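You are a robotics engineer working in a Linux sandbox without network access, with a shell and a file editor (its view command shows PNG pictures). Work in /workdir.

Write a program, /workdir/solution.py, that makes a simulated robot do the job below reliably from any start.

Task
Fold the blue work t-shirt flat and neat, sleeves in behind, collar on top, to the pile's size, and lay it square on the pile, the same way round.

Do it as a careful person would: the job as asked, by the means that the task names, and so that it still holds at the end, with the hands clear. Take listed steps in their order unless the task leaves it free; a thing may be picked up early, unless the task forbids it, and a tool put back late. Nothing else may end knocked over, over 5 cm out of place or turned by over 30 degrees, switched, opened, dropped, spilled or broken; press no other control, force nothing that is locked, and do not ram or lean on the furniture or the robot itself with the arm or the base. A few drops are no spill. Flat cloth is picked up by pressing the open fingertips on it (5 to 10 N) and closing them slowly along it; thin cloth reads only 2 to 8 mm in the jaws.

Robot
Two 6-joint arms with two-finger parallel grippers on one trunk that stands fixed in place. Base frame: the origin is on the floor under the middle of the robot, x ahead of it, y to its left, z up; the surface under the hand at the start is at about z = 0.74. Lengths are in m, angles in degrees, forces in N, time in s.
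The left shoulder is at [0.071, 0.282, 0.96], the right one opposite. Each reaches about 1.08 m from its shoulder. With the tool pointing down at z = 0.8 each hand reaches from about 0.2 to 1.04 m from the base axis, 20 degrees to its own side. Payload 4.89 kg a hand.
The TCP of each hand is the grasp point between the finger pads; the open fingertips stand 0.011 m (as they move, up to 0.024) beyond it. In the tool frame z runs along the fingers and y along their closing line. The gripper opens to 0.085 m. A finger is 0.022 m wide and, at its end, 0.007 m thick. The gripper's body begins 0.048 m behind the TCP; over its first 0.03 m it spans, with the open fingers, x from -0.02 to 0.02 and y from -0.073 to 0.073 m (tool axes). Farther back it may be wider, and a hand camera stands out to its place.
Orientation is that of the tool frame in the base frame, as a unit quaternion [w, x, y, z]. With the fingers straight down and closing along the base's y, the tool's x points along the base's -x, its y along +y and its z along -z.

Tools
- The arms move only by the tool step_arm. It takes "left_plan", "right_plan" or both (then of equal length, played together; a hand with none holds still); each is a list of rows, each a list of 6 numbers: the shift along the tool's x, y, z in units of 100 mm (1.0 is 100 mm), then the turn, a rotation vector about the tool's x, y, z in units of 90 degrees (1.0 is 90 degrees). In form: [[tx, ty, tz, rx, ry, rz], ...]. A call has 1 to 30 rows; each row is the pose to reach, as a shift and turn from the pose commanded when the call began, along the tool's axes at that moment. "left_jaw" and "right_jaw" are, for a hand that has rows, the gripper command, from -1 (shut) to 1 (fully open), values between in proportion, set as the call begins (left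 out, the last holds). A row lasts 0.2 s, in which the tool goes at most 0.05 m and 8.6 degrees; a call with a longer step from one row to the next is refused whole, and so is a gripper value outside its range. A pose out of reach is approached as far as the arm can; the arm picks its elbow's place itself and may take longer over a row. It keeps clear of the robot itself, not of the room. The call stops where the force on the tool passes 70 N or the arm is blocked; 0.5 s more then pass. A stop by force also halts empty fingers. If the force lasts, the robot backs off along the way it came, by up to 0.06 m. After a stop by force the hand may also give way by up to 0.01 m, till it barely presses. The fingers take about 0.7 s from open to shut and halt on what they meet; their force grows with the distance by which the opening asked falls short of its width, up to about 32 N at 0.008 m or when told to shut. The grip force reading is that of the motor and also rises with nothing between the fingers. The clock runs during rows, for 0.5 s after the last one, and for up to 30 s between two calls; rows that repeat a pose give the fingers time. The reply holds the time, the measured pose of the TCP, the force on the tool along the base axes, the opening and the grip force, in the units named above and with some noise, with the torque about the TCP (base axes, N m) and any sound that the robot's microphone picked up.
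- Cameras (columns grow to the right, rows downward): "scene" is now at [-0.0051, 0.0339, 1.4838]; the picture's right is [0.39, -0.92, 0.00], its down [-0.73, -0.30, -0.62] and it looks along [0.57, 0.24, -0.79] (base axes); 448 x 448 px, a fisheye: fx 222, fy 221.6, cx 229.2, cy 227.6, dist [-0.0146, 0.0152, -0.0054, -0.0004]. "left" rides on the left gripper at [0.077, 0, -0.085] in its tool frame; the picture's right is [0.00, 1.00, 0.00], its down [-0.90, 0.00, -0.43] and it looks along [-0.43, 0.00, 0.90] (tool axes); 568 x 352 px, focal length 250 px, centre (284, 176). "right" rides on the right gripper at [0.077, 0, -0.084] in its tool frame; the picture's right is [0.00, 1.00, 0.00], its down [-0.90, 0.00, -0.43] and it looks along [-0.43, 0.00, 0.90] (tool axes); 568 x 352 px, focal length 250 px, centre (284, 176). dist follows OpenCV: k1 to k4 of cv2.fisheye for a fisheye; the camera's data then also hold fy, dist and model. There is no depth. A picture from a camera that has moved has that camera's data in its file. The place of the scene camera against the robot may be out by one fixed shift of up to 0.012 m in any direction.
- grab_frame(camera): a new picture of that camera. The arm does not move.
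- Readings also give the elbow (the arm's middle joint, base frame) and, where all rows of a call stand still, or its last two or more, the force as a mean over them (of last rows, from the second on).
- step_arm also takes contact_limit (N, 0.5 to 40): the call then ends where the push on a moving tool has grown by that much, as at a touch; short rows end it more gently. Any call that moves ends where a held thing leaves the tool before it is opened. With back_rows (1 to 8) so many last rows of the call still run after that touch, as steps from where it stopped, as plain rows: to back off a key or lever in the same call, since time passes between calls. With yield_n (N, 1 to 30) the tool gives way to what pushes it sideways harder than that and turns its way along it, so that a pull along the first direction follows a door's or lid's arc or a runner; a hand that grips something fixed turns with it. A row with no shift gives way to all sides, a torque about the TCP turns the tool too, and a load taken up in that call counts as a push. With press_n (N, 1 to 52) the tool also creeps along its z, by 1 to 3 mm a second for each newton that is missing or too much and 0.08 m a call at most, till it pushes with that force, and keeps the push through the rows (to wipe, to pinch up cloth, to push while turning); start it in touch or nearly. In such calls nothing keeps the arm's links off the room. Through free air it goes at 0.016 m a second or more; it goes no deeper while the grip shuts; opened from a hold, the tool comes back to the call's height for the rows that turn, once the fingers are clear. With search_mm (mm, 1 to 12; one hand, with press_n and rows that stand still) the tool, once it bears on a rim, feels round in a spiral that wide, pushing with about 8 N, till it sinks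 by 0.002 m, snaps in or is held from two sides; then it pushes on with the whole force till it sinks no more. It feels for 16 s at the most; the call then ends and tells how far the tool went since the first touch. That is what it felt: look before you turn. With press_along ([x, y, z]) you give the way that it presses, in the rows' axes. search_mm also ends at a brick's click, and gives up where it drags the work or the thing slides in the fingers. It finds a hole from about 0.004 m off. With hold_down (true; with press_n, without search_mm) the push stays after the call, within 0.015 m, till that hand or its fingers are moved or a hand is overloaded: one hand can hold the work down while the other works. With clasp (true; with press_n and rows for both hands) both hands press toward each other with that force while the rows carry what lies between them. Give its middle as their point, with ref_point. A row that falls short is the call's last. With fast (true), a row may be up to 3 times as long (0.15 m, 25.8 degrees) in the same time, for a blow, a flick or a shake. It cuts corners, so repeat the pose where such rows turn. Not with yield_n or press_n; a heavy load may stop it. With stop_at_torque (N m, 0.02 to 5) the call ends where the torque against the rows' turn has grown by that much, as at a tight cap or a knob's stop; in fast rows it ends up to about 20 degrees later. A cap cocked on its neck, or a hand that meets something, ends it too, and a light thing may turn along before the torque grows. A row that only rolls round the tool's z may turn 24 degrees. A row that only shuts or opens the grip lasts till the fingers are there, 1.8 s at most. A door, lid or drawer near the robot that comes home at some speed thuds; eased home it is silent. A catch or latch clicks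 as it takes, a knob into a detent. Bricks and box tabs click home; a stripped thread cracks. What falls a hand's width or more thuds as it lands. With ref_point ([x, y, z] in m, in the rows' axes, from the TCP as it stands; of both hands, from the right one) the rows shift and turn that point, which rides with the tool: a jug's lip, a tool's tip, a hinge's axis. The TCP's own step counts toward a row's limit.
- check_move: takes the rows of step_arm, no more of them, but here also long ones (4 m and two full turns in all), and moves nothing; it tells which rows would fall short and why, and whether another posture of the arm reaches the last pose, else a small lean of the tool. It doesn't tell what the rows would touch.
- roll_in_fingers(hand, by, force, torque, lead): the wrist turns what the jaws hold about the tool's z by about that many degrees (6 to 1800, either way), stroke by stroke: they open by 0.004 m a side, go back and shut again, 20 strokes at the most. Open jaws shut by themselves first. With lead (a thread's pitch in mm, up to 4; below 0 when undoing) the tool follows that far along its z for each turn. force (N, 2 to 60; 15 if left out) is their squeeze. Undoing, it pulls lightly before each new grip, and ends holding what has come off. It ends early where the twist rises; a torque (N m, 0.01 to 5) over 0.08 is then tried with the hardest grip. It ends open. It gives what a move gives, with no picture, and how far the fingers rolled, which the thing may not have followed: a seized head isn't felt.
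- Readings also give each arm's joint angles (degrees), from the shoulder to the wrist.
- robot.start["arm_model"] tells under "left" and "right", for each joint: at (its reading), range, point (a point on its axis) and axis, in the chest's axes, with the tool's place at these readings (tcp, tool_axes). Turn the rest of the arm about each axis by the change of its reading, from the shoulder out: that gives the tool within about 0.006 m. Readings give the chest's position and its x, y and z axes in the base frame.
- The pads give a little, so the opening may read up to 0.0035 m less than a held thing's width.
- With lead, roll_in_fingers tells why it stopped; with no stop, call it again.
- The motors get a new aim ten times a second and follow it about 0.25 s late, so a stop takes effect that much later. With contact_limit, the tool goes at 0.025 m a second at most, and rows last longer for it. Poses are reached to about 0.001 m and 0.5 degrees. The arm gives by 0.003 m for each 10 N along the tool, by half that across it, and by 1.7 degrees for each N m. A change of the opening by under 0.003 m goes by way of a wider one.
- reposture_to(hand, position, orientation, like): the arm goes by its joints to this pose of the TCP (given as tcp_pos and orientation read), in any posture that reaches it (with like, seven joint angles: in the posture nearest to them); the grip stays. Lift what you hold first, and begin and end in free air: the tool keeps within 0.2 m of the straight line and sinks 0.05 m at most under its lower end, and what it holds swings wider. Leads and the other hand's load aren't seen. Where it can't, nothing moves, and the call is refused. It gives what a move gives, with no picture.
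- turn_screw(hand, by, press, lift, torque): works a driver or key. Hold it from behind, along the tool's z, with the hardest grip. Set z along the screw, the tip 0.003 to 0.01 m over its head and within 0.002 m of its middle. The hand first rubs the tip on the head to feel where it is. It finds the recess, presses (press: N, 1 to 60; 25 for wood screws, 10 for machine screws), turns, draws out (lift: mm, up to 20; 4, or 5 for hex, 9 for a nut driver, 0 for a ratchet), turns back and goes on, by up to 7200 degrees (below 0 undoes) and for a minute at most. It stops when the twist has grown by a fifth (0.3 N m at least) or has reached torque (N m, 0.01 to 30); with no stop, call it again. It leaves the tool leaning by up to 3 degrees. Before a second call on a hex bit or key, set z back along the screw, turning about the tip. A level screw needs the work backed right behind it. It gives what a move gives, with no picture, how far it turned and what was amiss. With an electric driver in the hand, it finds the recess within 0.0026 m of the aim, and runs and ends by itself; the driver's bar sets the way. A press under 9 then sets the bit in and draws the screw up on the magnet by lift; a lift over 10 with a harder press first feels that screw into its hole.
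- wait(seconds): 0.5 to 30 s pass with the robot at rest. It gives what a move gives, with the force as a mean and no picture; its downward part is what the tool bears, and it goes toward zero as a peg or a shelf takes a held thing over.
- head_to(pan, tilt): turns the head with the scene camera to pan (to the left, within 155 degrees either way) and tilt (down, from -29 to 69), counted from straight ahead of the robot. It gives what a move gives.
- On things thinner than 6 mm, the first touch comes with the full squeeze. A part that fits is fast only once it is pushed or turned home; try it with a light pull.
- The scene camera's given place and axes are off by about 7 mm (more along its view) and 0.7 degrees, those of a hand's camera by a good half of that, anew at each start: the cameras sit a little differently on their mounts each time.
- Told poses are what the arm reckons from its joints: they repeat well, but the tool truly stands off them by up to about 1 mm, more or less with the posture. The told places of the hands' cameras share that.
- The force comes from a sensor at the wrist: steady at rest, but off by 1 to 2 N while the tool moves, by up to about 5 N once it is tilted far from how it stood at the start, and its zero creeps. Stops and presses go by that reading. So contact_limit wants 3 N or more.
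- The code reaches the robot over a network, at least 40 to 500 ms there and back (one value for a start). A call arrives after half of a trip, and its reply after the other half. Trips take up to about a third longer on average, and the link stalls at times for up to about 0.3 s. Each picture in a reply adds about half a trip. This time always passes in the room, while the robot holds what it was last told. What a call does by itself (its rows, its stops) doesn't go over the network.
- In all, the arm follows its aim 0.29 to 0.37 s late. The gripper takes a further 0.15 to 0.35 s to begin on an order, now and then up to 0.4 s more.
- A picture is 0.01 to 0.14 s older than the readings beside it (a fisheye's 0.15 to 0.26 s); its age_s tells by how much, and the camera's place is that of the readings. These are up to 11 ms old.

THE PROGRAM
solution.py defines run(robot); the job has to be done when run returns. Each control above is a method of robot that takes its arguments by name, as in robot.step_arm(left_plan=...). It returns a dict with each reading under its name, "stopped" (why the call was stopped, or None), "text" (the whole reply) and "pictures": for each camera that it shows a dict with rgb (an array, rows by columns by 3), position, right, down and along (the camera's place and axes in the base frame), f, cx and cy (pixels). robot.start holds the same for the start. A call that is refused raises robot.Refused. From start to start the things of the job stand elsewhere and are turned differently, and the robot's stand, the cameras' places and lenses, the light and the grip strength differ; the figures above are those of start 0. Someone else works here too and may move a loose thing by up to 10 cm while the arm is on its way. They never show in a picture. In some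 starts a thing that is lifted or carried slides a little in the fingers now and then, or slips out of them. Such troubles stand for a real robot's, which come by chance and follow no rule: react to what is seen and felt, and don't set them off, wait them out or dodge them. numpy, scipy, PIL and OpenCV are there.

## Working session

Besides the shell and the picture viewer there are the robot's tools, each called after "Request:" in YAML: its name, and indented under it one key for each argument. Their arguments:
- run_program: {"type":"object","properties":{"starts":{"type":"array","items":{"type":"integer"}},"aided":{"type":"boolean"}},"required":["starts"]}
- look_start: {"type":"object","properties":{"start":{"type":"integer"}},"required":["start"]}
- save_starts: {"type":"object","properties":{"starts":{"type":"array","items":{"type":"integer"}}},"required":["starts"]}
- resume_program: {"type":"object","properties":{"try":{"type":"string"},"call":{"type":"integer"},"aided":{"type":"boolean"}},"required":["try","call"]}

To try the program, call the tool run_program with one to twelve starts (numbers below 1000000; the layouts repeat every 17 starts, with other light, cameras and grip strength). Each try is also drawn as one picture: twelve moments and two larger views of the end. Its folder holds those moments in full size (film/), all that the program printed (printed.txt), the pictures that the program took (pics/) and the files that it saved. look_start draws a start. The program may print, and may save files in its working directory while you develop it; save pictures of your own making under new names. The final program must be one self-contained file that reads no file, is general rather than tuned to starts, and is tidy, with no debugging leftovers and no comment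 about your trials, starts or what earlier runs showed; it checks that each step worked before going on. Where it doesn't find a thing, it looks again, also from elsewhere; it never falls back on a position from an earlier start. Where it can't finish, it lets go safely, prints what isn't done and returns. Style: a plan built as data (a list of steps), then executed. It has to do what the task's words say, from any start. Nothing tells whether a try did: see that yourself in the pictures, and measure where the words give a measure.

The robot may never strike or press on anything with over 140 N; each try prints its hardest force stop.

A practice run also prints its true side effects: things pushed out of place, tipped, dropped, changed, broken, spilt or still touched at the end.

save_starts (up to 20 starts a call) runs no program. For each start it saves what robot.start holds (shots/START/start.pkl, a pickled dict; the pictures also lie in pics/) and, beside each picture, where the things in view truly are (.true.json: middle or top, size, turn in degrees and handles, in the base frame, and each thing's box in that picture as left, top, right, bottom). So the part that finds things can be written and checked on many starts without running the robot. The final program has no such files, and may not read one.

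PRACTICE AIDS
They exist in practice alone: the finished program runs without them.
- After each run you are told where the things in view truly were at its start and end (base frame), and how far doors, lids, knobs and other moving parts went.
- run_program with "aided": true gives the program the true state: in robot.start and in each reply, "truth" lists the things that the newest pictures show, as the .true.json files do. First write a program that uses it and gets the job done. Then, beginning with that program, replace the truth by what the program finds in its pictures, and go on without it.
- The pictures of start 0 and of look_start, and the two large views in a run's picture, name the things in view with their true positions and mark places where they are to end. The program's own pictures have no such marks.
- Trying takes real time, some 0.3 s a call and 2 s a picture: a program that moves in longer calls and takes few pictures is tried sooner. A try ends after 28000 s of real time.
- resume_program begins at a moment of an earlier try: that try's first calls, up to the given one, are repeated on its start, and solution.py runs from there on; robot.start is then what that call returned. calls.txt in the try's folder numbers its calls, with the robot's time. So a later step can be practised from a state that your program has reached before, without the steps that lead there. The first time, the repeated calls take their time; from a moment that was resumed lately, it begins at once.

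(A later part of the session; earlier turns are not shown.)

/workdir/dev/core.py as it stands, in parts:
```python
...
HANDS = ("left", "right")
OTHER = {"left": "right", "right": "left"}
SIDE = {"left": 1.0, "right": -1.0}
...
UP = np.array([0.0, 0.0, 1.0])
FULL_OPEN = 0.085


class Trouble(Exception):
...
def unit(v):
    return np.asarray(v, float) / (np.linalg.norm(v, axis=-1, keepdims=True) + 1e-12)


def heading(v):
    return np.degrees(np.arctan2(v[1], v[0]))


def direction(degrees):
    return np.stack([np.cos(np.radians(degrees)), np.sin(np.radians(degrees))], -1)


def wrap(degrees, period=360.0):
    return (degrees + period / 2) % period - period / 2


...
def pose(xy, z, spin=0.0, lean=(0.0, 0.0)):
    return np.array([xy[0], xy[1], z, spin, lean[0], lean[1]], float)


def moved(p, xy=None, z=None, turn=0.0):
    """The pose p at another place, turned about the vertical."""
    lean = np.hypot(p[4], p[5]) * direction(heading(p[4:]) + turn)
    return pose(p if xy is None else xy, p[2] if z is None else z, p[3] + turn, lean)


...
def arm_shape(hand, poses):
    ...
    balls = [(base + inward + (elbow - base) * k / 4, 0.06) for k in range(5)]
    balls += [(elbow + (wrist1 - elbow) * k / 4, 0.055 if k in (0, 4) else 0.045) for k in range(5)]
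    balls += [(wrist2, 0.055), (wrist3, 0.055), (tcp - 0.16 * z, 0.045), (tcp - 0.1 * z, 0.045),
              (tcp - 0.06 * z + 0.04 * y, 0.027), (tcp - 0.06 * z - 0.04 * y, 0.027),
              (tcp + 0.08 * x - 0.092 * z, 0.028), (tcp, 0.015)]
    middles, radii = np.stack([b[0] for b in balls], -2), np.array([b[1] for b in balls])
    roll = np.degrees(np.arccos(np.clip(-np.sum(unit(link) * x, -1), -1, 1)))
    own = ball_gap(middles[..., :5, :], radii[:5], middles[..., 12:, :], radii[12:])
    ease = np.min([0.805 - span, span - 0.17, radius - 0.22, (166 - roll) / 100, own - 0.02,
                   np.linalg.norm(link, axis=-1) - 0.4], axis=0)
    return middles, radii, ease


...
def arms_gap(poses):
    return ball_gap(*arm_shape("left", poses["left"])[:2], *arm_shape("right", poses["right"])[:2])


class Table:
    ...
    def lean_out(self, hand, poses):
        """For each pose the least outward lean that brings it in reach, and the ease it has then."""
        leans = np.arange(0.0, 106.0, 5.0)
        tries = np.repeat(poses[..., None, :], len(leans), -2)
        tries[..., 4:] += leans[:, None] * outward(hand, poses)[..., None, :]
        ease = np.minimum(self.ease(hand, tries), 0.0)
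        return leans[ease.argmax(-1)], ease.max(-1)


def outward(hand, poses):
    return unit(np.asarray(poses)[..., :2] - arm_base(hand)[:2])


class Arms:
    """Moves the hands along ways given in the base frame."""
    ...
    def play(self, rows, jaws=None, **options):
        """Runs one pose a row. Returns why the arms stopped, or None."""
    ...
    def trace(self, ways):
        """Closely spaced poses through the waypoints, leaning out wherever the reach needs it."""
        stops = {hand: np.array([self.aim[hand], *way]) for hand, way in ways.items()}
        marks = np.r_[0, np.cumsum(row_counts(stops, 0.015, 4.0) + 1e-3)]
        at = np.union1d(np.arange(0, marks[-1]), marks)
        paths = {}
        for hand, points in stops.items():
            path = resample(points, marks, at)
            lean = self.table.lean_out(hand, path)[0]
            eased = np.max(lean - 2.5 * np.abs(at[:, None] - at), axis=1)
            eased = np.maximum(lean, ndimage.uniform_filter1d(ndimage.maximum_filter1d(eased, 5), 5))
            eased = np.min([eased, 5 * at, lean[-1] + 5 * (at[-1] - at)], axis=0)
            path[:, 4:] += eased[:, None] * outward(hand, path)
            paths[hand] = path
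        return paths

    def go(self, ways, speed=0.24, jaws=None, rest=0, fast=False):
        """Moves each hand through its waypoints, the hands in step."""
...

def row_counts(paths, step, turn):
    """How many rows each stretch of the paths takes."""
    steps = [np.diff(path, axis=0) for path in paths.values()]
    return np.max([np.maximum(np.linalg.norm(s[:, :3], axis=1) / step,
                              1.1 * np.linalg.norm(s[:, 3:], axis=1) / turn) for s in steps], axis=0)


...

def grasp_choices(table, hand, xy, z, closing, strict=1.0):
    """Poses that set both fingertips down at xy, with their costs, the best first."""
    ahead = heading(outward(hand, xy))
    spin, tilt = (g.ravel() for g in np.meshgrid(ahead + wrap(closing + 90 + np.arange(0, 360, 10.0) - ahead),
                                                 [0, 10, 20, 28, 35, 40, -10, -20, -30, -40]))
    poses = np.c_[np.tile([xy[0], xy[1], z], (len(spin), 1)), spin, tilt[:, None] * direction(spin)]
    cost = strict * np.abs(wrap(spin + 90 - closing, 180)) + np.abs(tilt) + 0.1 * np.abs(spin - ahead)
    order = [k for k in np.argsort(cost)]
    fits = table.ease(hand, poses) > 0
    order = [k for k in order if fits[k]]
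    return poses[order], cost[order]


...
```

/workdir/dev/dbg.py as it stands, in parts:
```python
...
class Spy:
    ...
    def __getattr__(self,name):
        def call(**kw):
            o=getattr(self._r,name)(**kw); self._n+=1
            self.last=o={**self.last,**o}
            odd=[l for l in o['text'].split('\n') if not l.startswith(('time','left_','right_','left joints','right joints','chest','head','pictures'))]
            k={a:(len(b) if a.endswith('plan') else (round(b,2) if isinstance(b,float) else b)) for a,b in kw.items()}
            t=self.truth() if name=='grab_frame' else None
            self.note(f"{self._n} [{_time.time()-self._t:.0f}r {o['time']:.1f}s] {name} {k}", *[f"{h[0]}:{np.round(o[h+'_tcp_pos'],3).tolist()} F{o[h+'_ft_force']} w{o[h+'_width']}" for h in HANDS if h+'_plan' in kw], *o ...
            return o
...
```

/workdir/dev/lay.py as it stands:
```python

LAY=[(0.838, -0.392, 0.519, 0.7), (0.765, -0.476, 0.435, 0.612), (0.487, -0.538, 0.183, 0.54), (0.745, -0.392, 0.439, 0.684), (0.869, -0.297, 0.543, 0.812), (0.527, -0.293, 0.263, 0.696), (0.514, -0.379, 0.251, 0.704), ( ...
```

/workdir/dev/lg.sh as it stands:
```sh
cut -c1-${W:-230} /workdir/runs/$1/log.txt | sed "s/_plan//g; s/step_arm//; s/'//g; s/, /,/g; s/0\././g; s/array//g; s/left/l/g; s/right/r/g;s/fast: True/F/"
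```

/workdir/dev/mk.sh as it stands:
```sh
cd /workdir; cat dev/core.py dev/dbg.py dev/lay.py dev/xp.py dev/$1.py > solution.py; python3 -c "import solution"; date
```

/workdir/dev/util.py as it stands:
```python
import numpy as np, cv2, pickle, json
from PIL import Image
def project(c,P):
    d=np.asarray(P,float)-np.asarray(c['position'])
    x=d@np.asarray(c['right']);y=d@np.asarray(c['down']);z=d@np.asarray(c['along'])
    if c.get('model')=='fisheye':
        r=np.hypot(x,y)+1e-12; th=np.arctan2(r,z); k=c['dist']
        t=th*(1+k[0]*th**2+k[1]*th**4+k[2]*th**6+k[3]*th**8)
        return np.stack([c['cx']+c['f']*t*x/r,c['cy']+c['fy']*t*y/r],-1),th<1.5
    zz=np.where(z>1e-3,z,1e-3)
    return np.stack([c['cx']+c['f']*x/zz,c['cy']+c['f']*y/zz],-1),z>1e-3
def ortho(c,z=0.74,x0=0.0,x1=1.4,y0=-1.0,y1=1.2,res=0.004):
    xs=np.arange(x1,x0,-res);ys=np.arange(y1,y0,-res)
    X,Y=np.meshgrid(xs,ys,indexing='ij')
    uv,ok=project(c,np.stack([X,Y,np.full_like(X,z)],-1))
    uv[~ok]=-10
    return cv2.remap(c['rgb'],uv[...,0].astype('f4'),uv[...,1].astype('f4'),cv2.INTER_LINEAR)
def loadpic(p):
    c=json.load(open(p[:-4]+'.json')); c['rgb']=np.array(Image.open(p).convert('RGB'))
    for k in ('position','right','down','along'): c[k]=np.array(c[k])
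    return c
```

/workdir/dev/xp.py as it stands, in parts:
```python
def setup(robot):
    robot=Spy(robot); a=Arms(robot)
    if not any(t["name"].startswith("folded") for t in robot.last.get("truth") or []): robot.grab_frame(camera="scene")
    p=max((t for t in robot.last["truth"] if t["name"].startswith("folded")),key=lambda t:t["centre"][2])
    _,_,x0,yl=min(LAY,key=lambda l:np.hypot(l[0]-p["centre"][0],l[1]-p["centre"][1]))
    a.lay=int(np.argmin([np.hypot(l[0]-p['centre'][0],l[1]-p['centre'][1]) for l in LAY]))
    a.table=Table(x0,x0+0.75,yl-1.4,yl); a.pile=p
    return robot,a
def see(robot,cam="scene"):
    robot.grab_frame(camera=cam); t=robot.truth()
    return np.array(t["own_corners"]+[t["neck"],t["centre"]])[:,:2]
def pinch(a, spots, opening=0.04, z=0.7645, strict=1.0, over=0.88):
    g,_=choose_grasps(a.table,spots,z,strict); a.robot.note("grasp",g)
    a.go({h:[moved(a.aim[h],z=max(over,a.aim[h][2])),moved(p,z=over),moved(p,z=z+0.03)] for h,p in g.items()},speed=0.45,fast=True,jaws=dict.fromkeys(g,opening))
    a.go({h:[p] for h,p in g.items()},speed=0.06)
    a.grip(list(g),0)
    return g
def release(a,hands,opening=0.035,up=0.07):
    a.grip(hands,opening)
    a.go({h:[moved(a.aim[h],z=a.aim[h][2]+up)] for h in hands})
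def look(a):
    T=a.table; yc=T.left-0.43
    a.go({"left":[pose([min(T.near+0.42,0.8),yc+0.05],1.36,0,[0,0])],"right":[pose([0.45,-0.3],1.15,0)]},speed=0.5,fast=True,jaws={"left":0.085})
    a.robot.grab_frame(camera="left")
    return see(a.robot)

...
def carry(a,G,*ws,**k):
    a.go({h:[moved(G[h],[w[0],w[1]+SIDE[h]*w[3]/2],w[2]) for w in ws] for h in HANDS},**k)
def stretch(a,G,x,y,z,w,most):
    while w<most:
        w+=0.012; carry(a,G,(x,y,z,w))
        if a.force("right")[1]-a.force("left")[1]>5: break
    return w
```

View /tmp/a.png

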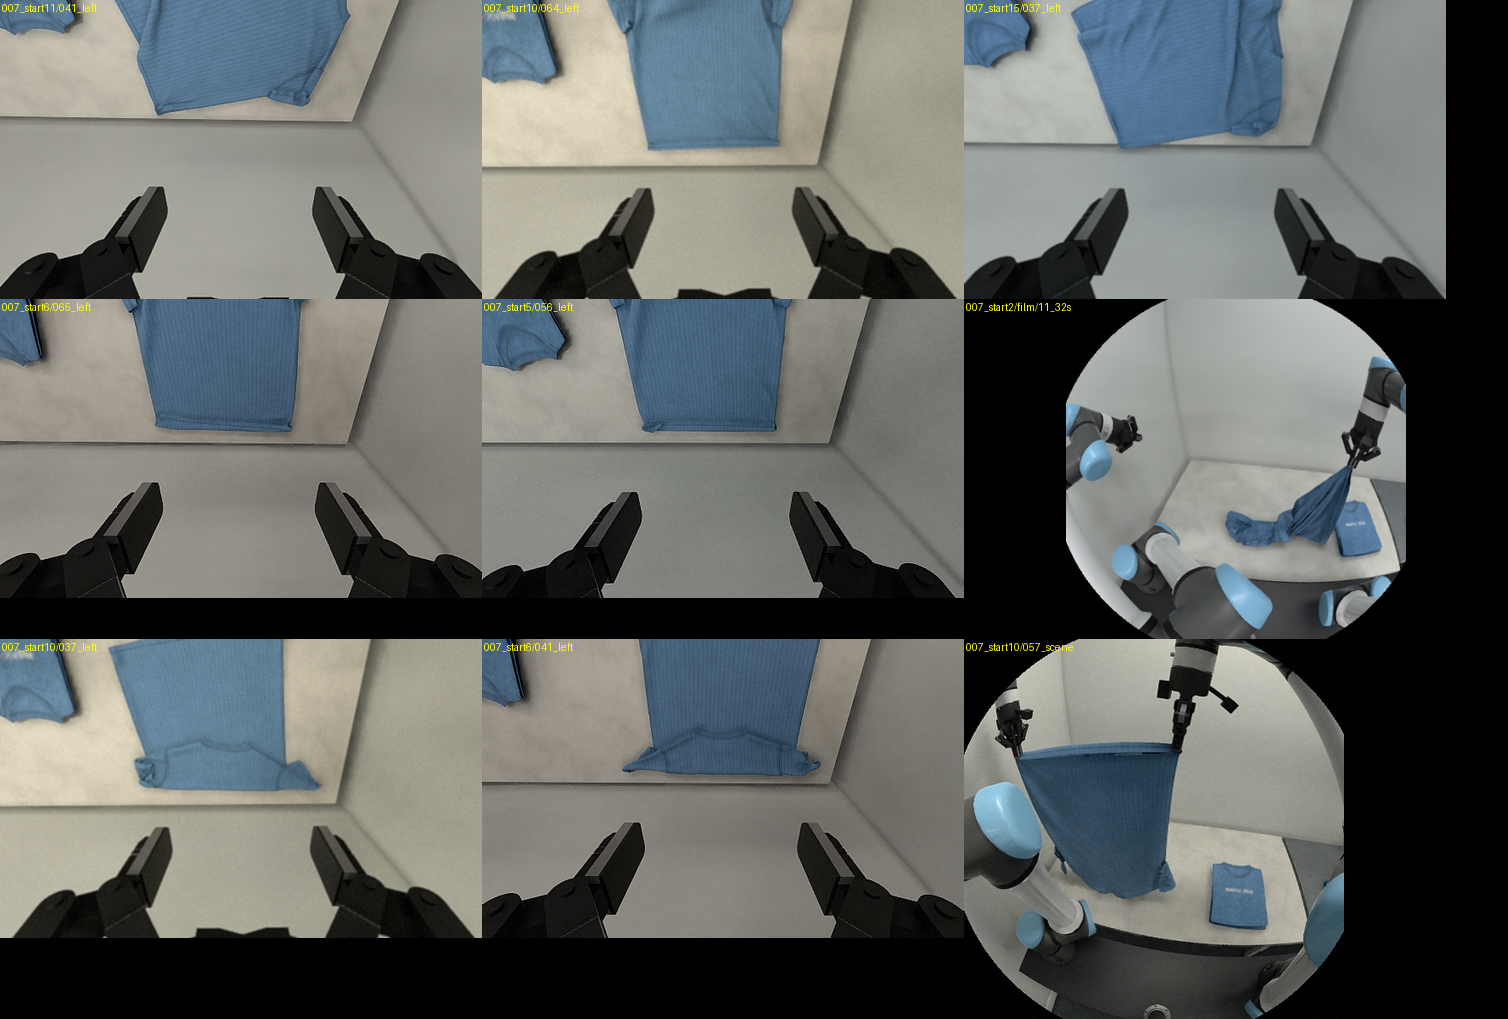

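```bash
cd /workdir; cat > dev/top.py <<'EOF'
import sys,json,re; sys.path.insert(0,'/workdir/dev')
from util import *
# top.py cols res files : ortho views of the table's left 1.3 m with 10 cm ticks
L=json.load(open('/workdir/dev/layouts.json'))
cols=int(sys.argv[1]); res=float(sys.argv[2]); ims=[]
import os; wd=float(os.environ.get('WD',0.95)); Z=float(os.environ.get('Z',0.745))
for f in sys.argv[3:]:
    l=L[str(int(re.search(r'start(\d+)',f).group(1))%17)]
    x0,x1,y1=l['x0']-0.06,l['x0']+0.79,l['yL']+0.02-float(os.environ.get('OFF',0))
    o=ortho(loadpic(f),Z,x0,x1,y1-wd,y1,res)[:int(.845/res),:int((wd-.005)/res)].copy()
    for x in np.arange(0,1.41,0.1):
        cv2.putText(o,f'{x:.1f}',(0,int((x1-x)/res)+3),0,0.3,(255,0,0))
        for y in np.arange(-1,1.21,0.1): cv2.circle(o,(int((y1-y)/res),int((x1-x)/res)),1,(255,0,0),-1)
    for y in np.arange(-1,1.21,0.2): cv2.putText(o,f'{y:.1f}',(int((y1-y)/res)-8,o.shape[0]-2),0,0.3,(255,0,0))
    cv2.putText(o,f.replace('runs/','').replace('pics/','')[:-4],(25,10),0,0.38,(255,255,0))
    ims.append(o)
while len(ims)%cols: ims.append(0*ims[0])
Image.fromarray(np.vstack([np.hstack(ims[k:k+cols]) for k in range(0,len(ims),cols)])).save('/tmp/a.png')
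EOF
python3 dev/top.py 3 0.0022 $(for i in 11 10 15 6 5; do ls runs/007_start$i/pics/*scene.png | tail -1; done) runs/007_start10/pics/038_scene.png; for i in 10 6 5; do W=400 sh dev/lg.sh 007_start$i | grep scene | tail -4|head -3; done;  sh dev/lg.sh 007_start10 | sed -n '44,49p'
```

```text
25 [436r 54.5s] grab_frame {camera: scene} taken ([[.413,.435,.801],[.41,-.027,.874],[.366,-.029,1.235],[.387,.613,1.317]],[.397,.275,1.152],.09,1.319)
31 [498r 66.1s] grab_frame {camera: scene} taken ([[.415,.442,.742],[.47,-.021,.752],[.816,.009,.773],[.902,.623,.77]],[.743,.297,.746],.7,.774)
45 [636r 94.8s] grab_frame {camera: scene} taken ([[.4,.55,1.397],[.388,.039,1.389],[.391,.049,.857],[.383,.526,.849]],[.392,.292,.751],.08,1.41)
28 [388r 52.3s] grab_frame {camera: scene} taken ([[.417,.546,.819],[.414,.09,.807],[.401,-.092,1.305],[.385,.619,1.304]],[.391,.285,1.18],.1,1.323)
34 [445r 62.7s] grab_frame {camera: scene} taken ([[.445,.563,.742],[.454,.113,.744],[.91,-.038,.765],[.903,.629,.755]],[.783,.308,.746],.72,.773)
47 [622r 86.5s] grab_frame {camera: scene} taken ([[.4,.518,1.394],[.388,.038,1.368],[.382,.016,.878],[.385,.487,.877]],[.396,.238,.769],.09,1.413)
22 [462r 54.8s] grab_frame {camera: scene} taken ([[.426,.411,.79],[.404,.088,.887],[.411,-.09,1.292],[.401,.567,1.316]],[.395,.211,1.197],.11,1.332)
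28 [523r 65.6s] grab_frame {camera: scene} taken ([[.441,.418,.741],[.495,.064,.75],[.899,-.087,.742],[.936,.569,.766]],[.809,.219,.751],.67,.787)
39 [634r 88.1s] grab_frame {camera: scene} taken ([[.411,.504,1.394],[.411,.036,1.389],[.42,.02,.85],[.405,.49,.859]],[.397,.256,.754],.09,1.412)
40 [611r 89.9s]  {l: 1,r: 1} l:[.4,.5,1.42] F[.0,-.4,-.1] w.003 r:[.399,.068,1.42] F[-.5,1.4,-.1] w.003 
41 [616r 91.1s]  {l: 1,r: 1} l:[.4,.505,1.419] F[.0,-.6,-.9] w.003 r:[.4,.062,1.42] F[.2,1.3,-.3] w.003 
42 [622r 92.5s]  {l: 2,r: 2} l:[.4,.511,1.42] F[-.2,-.9,-.3] w.003 r:[.399,.056,1.421] F[-.4,2.2,-.7] w.003 
43 [628r 93.7s]  {l: 1,r: 1} l:[.4,.517,1.419] F[-.5,-2.1,-.8] w.003 r:[.399,.05,1.42] F[.2,2.4,-1.3] w.003 
44 [633r 94.8s]  {l: 1,r: 1} l:[.4,.523,1.419] F[-.1,-3.7,-.4] w.003 r:[.4,.045,1.42] F[-.1,4.4,-.5] w.003 
45 [636r 94.8s] grab_frame {camera: scene} taken ([[.4,.55,1.397],[.388,.039,1.389],[.391,.049,.857],[.383,.526,.849]],[.392,.292,.751],.08,1.41)Traceback (most recent call last):
  File "/workdir/dev/top.py", line 10, in <module>
    o=ortho(loadpic(f),Z,x0,x1,y1-wd,y1,res)[:int(.845/res),:int((wd-.005)/res)].copy()
            ~~~~~~~^^^
  File "/workdir/dev/util.py", line 19, in loadpic
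    c=json.load(open(p[:-4]+'.json')); c['rgb']=np.array(Image.open(p).convert('RGB'))
                ~~~~^^^^^^^^^^^^^^^^
FileNotFoundError: [Errno 2] No such file or directory: 'runs/007_start10/pics/038_scene.json'
```

View /tmp/a.png

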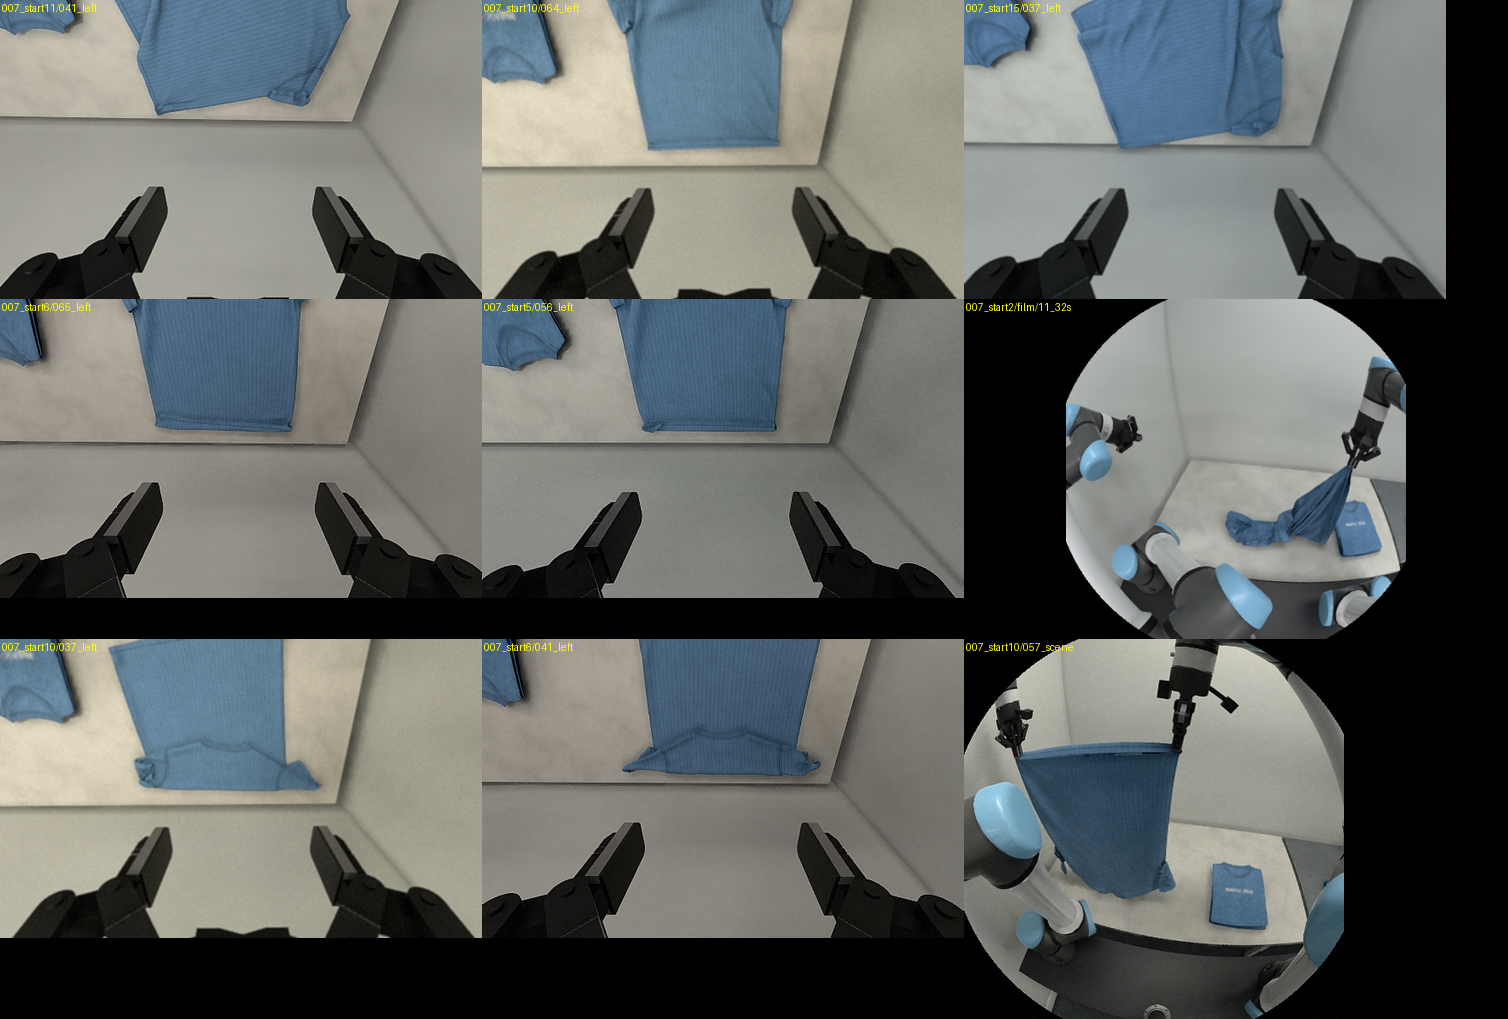

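```bash
cd /workdir; rm /tmp/a.png; python3 dev/top.py 3 0.0025 $(for i in 11 10 15 6 5; do ls runs/007_start$i/pics/*scene.png | tail -1; done) $(ls runs/007_start10/pics/*scene.png | tail -3 | head -1)
```

```text
(no output)
```

View /tmp/a.png

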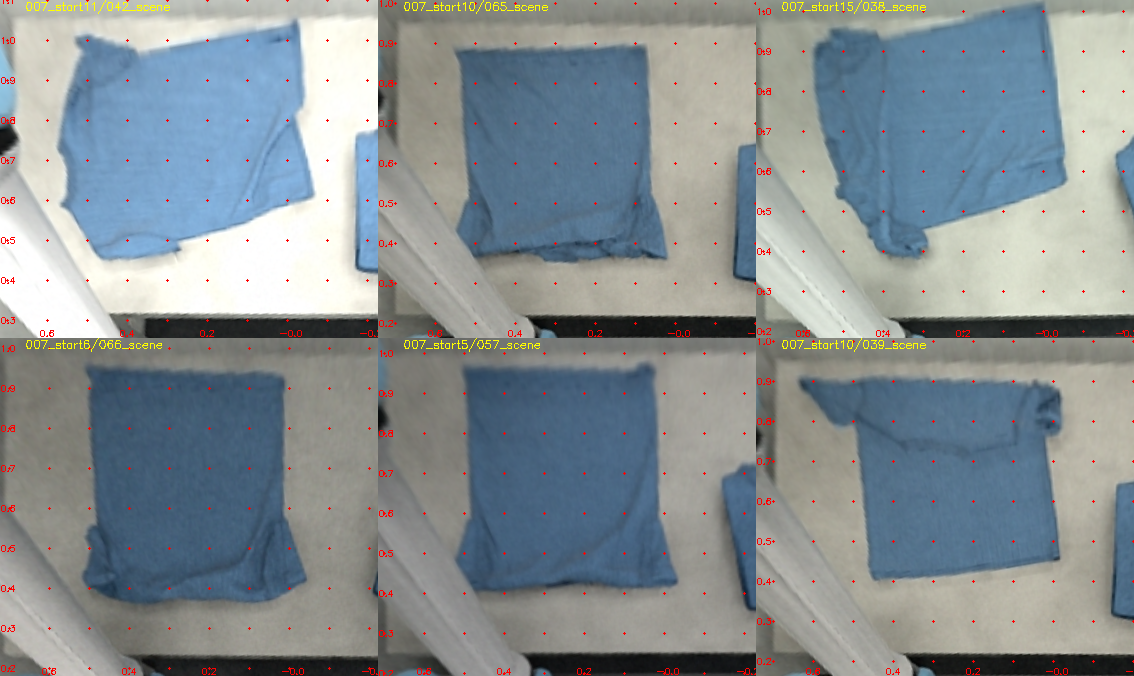

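Request:
save_starts:
  starts: [28,45,62,79,96,113,130,147,164,181,198]

```text
shots/28: start.pkl, pics/000_scene.true.json, pics/000_right.true.json, pics/000_left.true.json
shots/45: start.pkl, pics/000_scene.true.json, pics/000_right.true.json, pics/000_left.true.json
shots/62: start.pkl, pics/000_scene.true.json, pics/000_right.true.json, pics/000_left.true.json
shots/79: start.pkl, pics/000_scene.true.json, pics/000_right.true.json, pics/000_left.true.json
shots/96: start.pkl, pics/000_scene.true.json, pics/000_right.true.json, pics/000_left.true.json
shots/113: start.pkl, pics/000_scene.true.json, pics/000_right.true.json, pics/000_left.true.json
shots/130: start.pkl, pics/000_scene.true.json, pics/000_right.true.json, pics/000_left.true.json
shots/147: start.pkl, pics/000_scene.true.json, pics/000_right.true.json, pics/000_left.true.json
shots/164: start.pkl, pics/000_scene.true.json, pics/000_right.true.json, pics/000_left.true.json
shots/181: start.pkl, pics/000_scene.true.json, pics/000_right.true.json, pics/000_left.true.json
shots/198: start.pkl, pics/000_scene.true.json, pics/000_right.true.json, pics/000_left.true.json
```

```bash
cd /workdir
python3 - <<'EOF'
s=open('dev/core.py').read()
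s=s.replace("""    ease = np.min([0.805 - span, span - 0.17, radius - 0.22, (166 - roll) / 100, own - 0.02,
""","""    mast = np.min(np.linalg.norm(middles[..., :2] - MAST, axis=-1) - radii, axis=-1)
    ease = np.min([0.808 - span, span - 0.16, radius - 0.22, (166 - roll) / 100, own - 0.02, mast - 0.1,
""").replace("FULL_OPEN = 0.085\n","FULL_OPEN = 0.085\nMAST = np.array([-0.05, 0.0])\n")
s=s.replace("""        leans = np.arange(0.0, 106.0, 5.0)
""","""        leans = np.array(sorted(range(-40, 106, 5), key=abs), float)
""")
s=s.replace("""            lean = self.table.lean_out(hand, path)[0]
            eased = np.max(lean - 2.5 * np.abs(at[:, None] - at), axis=1)
            eased = np.maximum(lean, ndimage.uniform_filter1d(ndimage.maximum_filter1d(eased, 5), 5))
            eased = np.min([eased, 5 * at, lean[-1] + 5 * (at[-1] - at)], axis=0)
            path[:, 4:] += eased[:, None] * outward(hand, path)
""","""            lean = self.table.lean_out(hand, path)[0]
            lean = envelope(np.maximum(lean, 0), at) - envelope(np.maximum(-lean, 0), at)
            path[:, 4:] += lean[:, None] * outward(hand, path)
""")
s=s.replace('''def row_counts(''','''def envelope(need, at):
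    """A gently changing curve above need that starts at zero and ends on it."""
    curve = np.max(need - 2.5 * np.abs(at[:, None] - at), axis=1)
    curve = ndimage.uniform_filter1d(ndimage.maximum_filter1d(curve, 5), 5)
    return np.min([curve, 5 * at, need[-1] + 5 * (at[-1] - at)], axis=0)


def row_counts(''')
i=s.index("def grasp_choices")
s=s[:i]+'''def grasp_choices(table, hand, xy, z, closing, strict, then):
    """Poses that set both fingertips down at xy and can go on to the places in then; the cheapest first."""
    ahead = heading(outward(hand, xy))
    spin, tilt = (g.ravel() for g in np.meshgrid(ahead + wrap(closing + 90 + np.arange(0, 360, 10.0) - ahead),
                                                 [0, 10, 20, 28, 35, 40, -10, -20, -30, -40]))
    poses = np.c_[np.tile([xy[0], xy[1], z], (len(spin), 1)), spin, tilt[:, None] * direction(spin)]
    cost = strict * np.abs(wrap(spin + 90 - closing, 180)) + np.abs(tilt) + 0.1 * np.abs(spin - ahead)
    cost[table.ease(hand, poses) < 0] = np.inf
    best = np.argsort(cost)[:70]
    poses, cost = poses[best], cost[best]
    for place in then:
        later = np.c_[np.tile(place, (len(poses), 1)), poses[:, 3], 0 * poses[:, 4:]]
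        lean, ease = table.lean_out(hand, later)
        cost = cost + 0.1 * np.abs(lean) - 5000 * ease
    best = [k for k in np.argsort(cost) if np.isfinite(cost[k])]
    return poses[best], cost[best]


def choose_grasps(table, spots, z, strict=1.0, then=None):
    """A pose for each hand's (place, closing direction) with the arms clear of each other, and the cost."""
    found = {hand: grasp_choices(table, hand, xy, z, closing, strict, (then or {}).get(hand, ()))
             for hand, (xy, closing) in spots.items()}
    if any(len(cost) == 0 for _, cost in found.values()):
        return None, np.inf
    if len(found) == 1:
        (hand, (poses, cost)), = found.items()
        return {hand: poses[0]}, cost[0]
    (left, left_cost), (right, right_cost) = found["left"], found["right"]
    gap = arms_gap({"left": left[:, None], "right": right[None]})
    cost = np.where(gap > 0.03, left_cost[:, None] + right_cost + 500 * np.maximum(0.08 - gap, 0), np.inf)
    i, j = np.unravel_index(cost.argmin(), cost.shape)
    return ({"left": left[i], "right": right[j]} if np.isfinite(cost[i, j]) else None), cost[i, j]
'''
open('dev/core.py','w').write(s)
import pickle
sig=[float(pickle.load(open(f'shots/{11+17*k}/start.pkl','rb'))['pictures']['left']['rgb'].mean((0,1))[c].round(2)) for k in range(12) for c in range(3)]
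open('dev/lay.py','a').write(f"SIG=np.reshape({sig},(12,3))\n")
s=open('dev/xp.py').read()
s=s.replace("strict=1.0, over=0.88):","strict=1.0, over=0.88, then=None):").replace("spots,z,strict)","spots,z,strict,then)").replace("    return g\n","    return {h:pose(p,p[2],p[3]) for h,p in g.items()}\n")
s=s.replace("    a.lay=","    a.var=int(np.abs(SIG-robot.start['pictures']['left']['rgb'].mean((0,1))).sum(1).argmin()) if 'left' in robot.start['pictures'] else 0\n    a.lay=")
s=s.replace("pose([min(T.near+0.42,0.8),yc+0.05],1.36,0,[0,0])","pose([min(T.near+0.27,0.62),yc],1.3,0,[-8,0])")
s+='''
def swing(a,G,rows):
    R={}
    for h in HANDS:
        P=np.array([moved(G[h],[w[0],w[1]+SIDE[h]*w[3]/2],w[2]) for w in rows])
        lean=a.table.lean_out(h,P)[0]; k=np.arange(len(P))
        now=a.aim[h][4:]@outward(h,a.aim[h])
        lean=np.maximum(np.max(lean-6*np.abs(k[:,None]-k),axis=1),now-6*(k+1))
        P[:,4:]+=lean[:,None]*outward(h,P); R[h]=P
    a.play(R,fast=True)
def line(p,q,n): return [np.add(p,np.subtract(q,p)*k/n) for k in range(1,n+1)]
def park(a,h): 
    a.go({h:[pose([0.45,0.4*SIDE[h]],1.15,0)]},speed=0.5,fast=True)
def drag(a,h,p,q,closing,lift=0.04,strict=0.5,**k):
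    G=pinch(a,{h:(p,closing)},then={h:[[*q,0.78]]},strict=strict,**k)[h]
    a.go({h:[moved(G,p+(q-p)*0.25,0.77+lift),moved(G,p+(q-p)*0.7,0.77+lift),moved(G,q,0.772)]},speed=0.18)
    release(a,[h])
'''
open('dev/xp.py','w').write(s)
EOF
cat > dev/pre.py <<'EOF'

def to_hem(robot,a,closing=0,inset=0.015):
    T=a.table; yc=T.left-0.44
    robot.head_to(pan=10, tilt=42)
    K=see(robot)
    d=unit(K[5]-K[0])
    G=pinch(a,{"left":(K[0]+0.012*d,heading(d)+90)},over=0.95)
    xm=max(T.near+0.3,0.55)
    L=G["left"]
    a.go({"left":[moved(L,z=1.1),moved(L,[xm,yc-0.2],1.58),moved(L,[xm,yc-0.1],1.48),moved(L,[xm,yc+0.25],1.15)]})
    K=see(robot)
    d=unit(a.aim["left"][:2]-K[2])
    G.update(pinch(a,{"right":(K[2]+0.015*d,heading(d)+90)},strict=0.3))
    xn=max(T.near+0.08,0.38)
    carry(a,G,(xm-0.05,yc,1.25,0.5),(xn,yc,1.29,0.70),(T.near+0.62,yc,0.8,0.70))
    release(a,["left"],0.05,0.1)
    K=see(robot)
    d=unit(K[5]-K[3])
    G.update(pinch(a,{"left":(K[3]+0.015*d,heading(d)+90)},strict=0.3,over=0.9,then={"left":[[xn,yc+0.35,1.3]]}))
    carry(a,G,(xm,yc,1.1,0.55),(xn,yc,1.35,0.63))
    w=stretch(a,G,xn,yc,1.35,0.63,0.68)
    carry(a,G,(T.near+0.64,yc,0.83,w),(T.near+0.66,yc,0.775,w))
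    release(a,HANDS); K=look(a)
    l,r=sorted(K[:2],key=lambda p:-p[1])
    G=pinch(a,{"left":(l+[inset,-0.018],closing),"right":(r+[inset,0.018],-closing)})
    carry(a,G,(xm,yc,1.1,0.39),(xm,yc,1.49,0.40))
    w=stretch(a,G,xm,yc,1.49,0.40,0.44)
    return G,xm,yc,w
EOF
cat > dev/e6.py <<'EOF'

def main(robot):
    robot,a=setup(robot); T=a.table; v=a.var; print("variant",v)
    G,xm,yc,w=to_hem(robot,a,[0,90,45][v%3])
    see(robot)
    xn=0.34; xe=T.near+0.68
    P=lambda x,z:(x,yc,z,w)
    if v==0: carry(a,G,P(xn,1.49),rest=3); carry(a,G,P(xe-0.02,0.81),P(xe,0.77))
    if v==1: carry(a,G,P(xn,1.49),rest=3); carry(a,G,P(xe-0.1,0.86),speed=0.7,fast=True); carry(a,G,P(xe,0.77))
    if v==2: swing(a,G,line(P(xm,1.49),P(0.4,1.47),2)+line(P(0.4,1.47),P(xe-0.15,0.88),6)); carry(a,G,P(xe,0.77))
    if v==3: swing(a,G,line(P(xm,1.49),P(0.4,1.47),2)+[P(0.4,1.45)]+line(P(0.4,1.45),P(xe-0.15,0.88),6)); carry(a,G,P(xe,0.77))
    if v==4: carry(a,G,P(0.75,1.49),rest=2); swing(a,G,line(P(0.75,1.49),P(0.42,1.47),3)+[P(0.42,1.40)]+line(P(0.42,1.40),P(xe-0.2,0.88),5)); carry(a,G,P(xe,0.77))
    if v==5:
        carry(a,G,P(0.4,1.49),rest=2); swing(a,G,line(P(0.4,1.49),P(0.8,1.45),3)+[P(0.8,1.37)]+line(P(0.8,1.37),P(0.55,0.88),4)); see(robot); carry(a,G,P(0.39,0.77))
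    release(a,HANDS); K=look(a)
    mid=(K[0]+K[1])/2; u=unit(K[4]-mid); s=unit(K[0]-K[1])
    for k,sg in ((3,1),(2,-1)):
        q=mid+0.5*u+sg*0.345*s
        h="left" if q[1]>yc else "right"
        park(a,OTHER[h])
        drag(a,h,K[k],q,90,strict=0.2)
    look(a)
    if v in (0,1):
        p=np.array(a.pile["centre"][:2])
        if v==0:
            a.go({"right":[pose(p+[0,-0.2],0.9,90),pose(p+[0,-0.2],0.757,90)]},jaws={"right":0.085})
            a.go({"right":[pose(p+[0,-0.12],0.757,90)]},speed=0.06)
            a.go({"right":[pose(p+[0,-0.14],0.76,90),pose(p+[0,-0.14],0.9,90)]})
        else:
            a.go({"right":[pose(p,0.9,0),pose(p,0.8,0)]},jaws={"right":0.085})
            a.go({"right":[pose(p,0.788,0)]},speed=0.03)
            a.go({"right":[pose(p+[0.04,0],0.788,0)]},speed=0.04)
            a.go({"right":[pose(p+[0.04,0],0.9,0)]})
EOF
sed -i 's#dev/xp.py#dev/xp.py dev/pre.py#' dev/mk.sh; sh dev/mk.sh e6
```

```text
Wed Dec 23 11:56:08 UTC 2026
```

Request:
run_program:
  starts: [11,28,45,62,79,96]
  aided: true

```text
start 11: the program ran to its end; ended at 134 s after 67 calls; force stops 0; side effects: none; picture: runs/009_start11/film.png
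truly, at the start (base frame, m): blue work t-shirt middle [0.564, 0.065, 0.781], its own corners (two of the hem, then the upper outer ends) [[0.436, 0.127, 0.742], [0.567, 0.083, 0.741], [0.469, 0.001, 0.743], [0.506, 0.153, 0.741]], the middle of its top edge [0.701, 0.038, 0.749], 13% lying open; folded work t-shirt middle [0.608, -0.291, 0.769], turned -89.0 degrees; folded work t-shirt middle [0.614, -0.299, 0.749], turned -92.0 degrees
truly, at the end (base frame, m): blue work t-shirt middle [0.687, 0.235, 0.744], its own corners (two of the hem, then the upper outer ends) [[0.999, 0.504, 0.755], [1.013, 0.028, 0.755], [0.521, -0.107, 0.755], [0.489, 0.566, 0.754]], the middle of its top edge [0.39, 0.207, 0.742], 91% lying open; folded work t-shirt middle [0.603, -0.251, 0.769], turned -87.0 degrees; folded work t-shirt middle [0.608, -0.255, 0.749], turned -90.0 degrees
variant 0

start 28: the program ran to its end; ended at 145 s after 69 calls; force stops 0; side effects: none; picture: runs/009_start28/film.png
truly, at the start (base frame, m): blue work t-shirt middle [0.564, 0.065, 0.781], its own corners (two of the hem, then the upper outer ends) [[0.436, 0.127, 0.742], [0.567, 0.083, 0.741], [0.469, 0.001, 0.743], [0.506, 0.153, 0.741]], the middle of its top edge [0.701, 0.038, 0.749], 13% lying open; folded work t-shirt middle [0.608, -0.291, 0.769], turned -89.0 degrees; folded work t-shirt middle [0.614, -0.299, 0.749], turned -92.0 degrees
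truly, at the end (base frame, m): blue work t-shirt middle [0.683, 0.317, 0.745], its own corners (two of the hem, then the upper outer ends) [[0.987, 0.51, 0.756], [0.96, 0.062, 0.751], [0.455, 0.063, 0.755], [0.495, 0.592, 0.77]], the middle of its top edge [0.388, 0.353, 0.742], 86% lying open; folded work t-shirt middle [0.613, -0.292, 0.769], turned -89.0 degrees; folded work t-shirt middle [0.619, -0.299, 0.749], turned -92.0 degrees
variant 1

start 45: the program ran to its end; ended at 29 s after 12 calls; force stops 0; side effects: work tee is still touched; picture: runs/009_start45/film.png
truly, at the start (base frame, m): blue work t-shirt middle [0.564, 0.065, 0.781], its own corners (two of the hem, then the upper outer ends) [[0.436, 0.127, 0.742], [0.567, 0.083, 0.741], [0.469, 0.001, 0.743], [0.506, 0.153, 0.741]], the middle of its top edge [0.701, 0.038, 0.749], 13% lying open; folded work t-shirt middle [0.608, -0.291, 0.769], turned -89.0 degrees; folded work t-shirt middle [0.614, -0.299, 0.749], turned -92.0 degrees
truly, at the end (base frame, m): blue work t-shirt middle [0.432, 0.476, 0.861], its own corners (two of the hem, then the upper outer ends) [[0.415, 0.613, 1.263], [0.451, 0.629, 0.819], [0.455, 0.239, 0.741], [0.401, 0.566, 0.741]], the middle of its top edge [0.374, 0.305, 0.748], 14% lying open
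variant 2
FAIL Trouble('stopped in row 18 (right hand): the held thing left the tool; the commanded pose is now the measured one') [310, 368, 351, 314, 197]

start 62: the program ran to its end; ended at 120 s after 61 calls; force stops 0; side effects: none; picture: runs/009_start62/film.png
truly, at the start (base frame, m): blue work t-shirt middle [0.564, 0.065, 0.781], its own corners (two of the hem, then the upper outer ends) [[0.436, 0.127, 0.742], [0.567, 0.083, 0.741], [0.469, 0.001, 0.743], [0.506, 0.153, 0.741]], the middle of its top edge [0.701, 0.038, 0.749], 13% lying open; folded work t-shirt middle [0.608, -0.291, 0.769], turned -89.0 degrees; folded work t-shirt middle [0.614, -0.299, 0.749], turned -92.0 degrees
truly, at the end (base frame, m): blue work t-shirt middle [0.676, 0.213, 0.745], its own corners (two of the hem, then the upper outer ends) [[0.967, 0.472, 0.75], [1.011, 0.036, 0.756], [0.5, -0.036, 0.76], [0.451, 0.448, 0.754]], the middle of its top edge [0.445, 0.178, 0.742], 80% lying open; folded work t-shirt middle [0.608, -0.291, 0.769], turned -89.0 degrees; folded work t-shirt middle [0.614, -0.299, 0.749], turned -92.0 degrees
variant 3

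start 79: the program ran to its end; ended at 119 s after 63 calls; force stops 0; side effects: none; picture: runs/009_start79/film.png
truly, at the start (base frame, m): blue work t-shirt middle [0.564, 0.065, 0.781], its own corners (two of the hem, then the upper outer ends) [[0.436, 0.127, 0.742], [0.567, 0.083, 0.741], [0.469, 0.001, 0.743], [0.506, 0.153, 0.741]], the middle of its top edge [0.701, 0.038, 0.749], 13% lying open; folded work t-shirt middle [0.608, -0.291, 0.769], turned -89.0 degrees; folded work t-shirt middle [0.614, -0.299, 0.749], turned -92.0 degrees
truly, at the end (base frame, m): blue work t-shirt middle [0.656, 0.183, 0.746], its own corners (two of the hem, then the upper outer ends) [[0.923, 0.418, 0.765], [0.933, 0.008, 0.76], [0.466, -0.087, 0.751], [0.439, 0.426, 0.764]], the middle of its top edge [0.461, 0.158, 0.742], 77% lying open; folded work t-shirt middle [0.61, -0.298, 0.769], turned -88.0 degrees; folded work t-shirt middle [0.614, -0.3, 0.749], turned -92.0 degrees
variant 4

start 96: the program ran to its end; ended at 89 s after 42 calls; force stops 0; side effects: work tee is still touched; picture: runs/009_start96/film.png
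truly, at the start (base frame, m): blue work t-shirt middle [0.564, 0.065, 0.781], its own corners (two of the hem, then the upper outer ends) [[0.436, 0.127, 0.742], [0.567, 0.083, 0.741], [0.469, 0.001, 0.743], [0.506, 0.153, 0.741]], the middle of its top edge [0.701, 0.038, 0.749], 13% lying open; folded work t-shirt middle [0.608, -0.291, 0.769], turned -89.0 degrees; folded work t-shirt middle [0.614, -0.299, 0.749], turned -92.0 degrees
truly, at the end (base frame, m): blue work t-shirt middle [0.407, 0.263, 1.116], its own corners (two of the hem, then the upper outer ends) [[0.382, 0.502, 1.468], [0.384, 0.029, 1.463], [0.377, 0.01, 0.899], [0.389, 0.489, 0.914]], the middle of its top edge [0.384, 0.262, 0.803], 10% lying open
variant 5
FAIL Refused('row 1 steps farther than a row can; nothing moved') [310, 378, 329, 165, 267, 67, 53]
```

```bash
cd /workdir; rm /tmp/a.png; python3 dev/top.py 4 0.0026 $(for k in 3 2 1; do for i in 11 28 62 79; do ls runs/009_start$i/pics/*left.png | tail -$k | head -1; done; done); sh dev/lg.sh 009_start45 | tail -3;  sh dev/lg.sh 009_start11 | tail -2 | head -1; sh dev/lg.sh 009_start28 | tail -2 | head -1
```

```text
10 [177r 22.2s]  {r: 3} r:[.688,.262,.77] F[.3,-1.0,11.1] w.0415 
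11 [214r 24.7s]  {r: 1,r_jaw: -1.0} r:[.69,.262,.773] F[3.2,-.1,13.0] w.0088 
12 [285r 29.1s]  {l: 30,r: 30} l:[.416,.606,1.284] F[-3.8,-1.7,1.7] w.0027 r:[.415,-.089,1.284] F[-2.5,.0,1.9] w.0 stopped in row 18 (r hand): the held thing l the tool; the comm
66 [833r 132.3s]  {r: 7} r:[.609,-.41,.757] F[-.2,-2.2,.0] w.0851 
68 [801r 143.4s]  {r: 6} r:[.648,-.291,.788] F[-1.5,-.3,1.2] w.0851 
```

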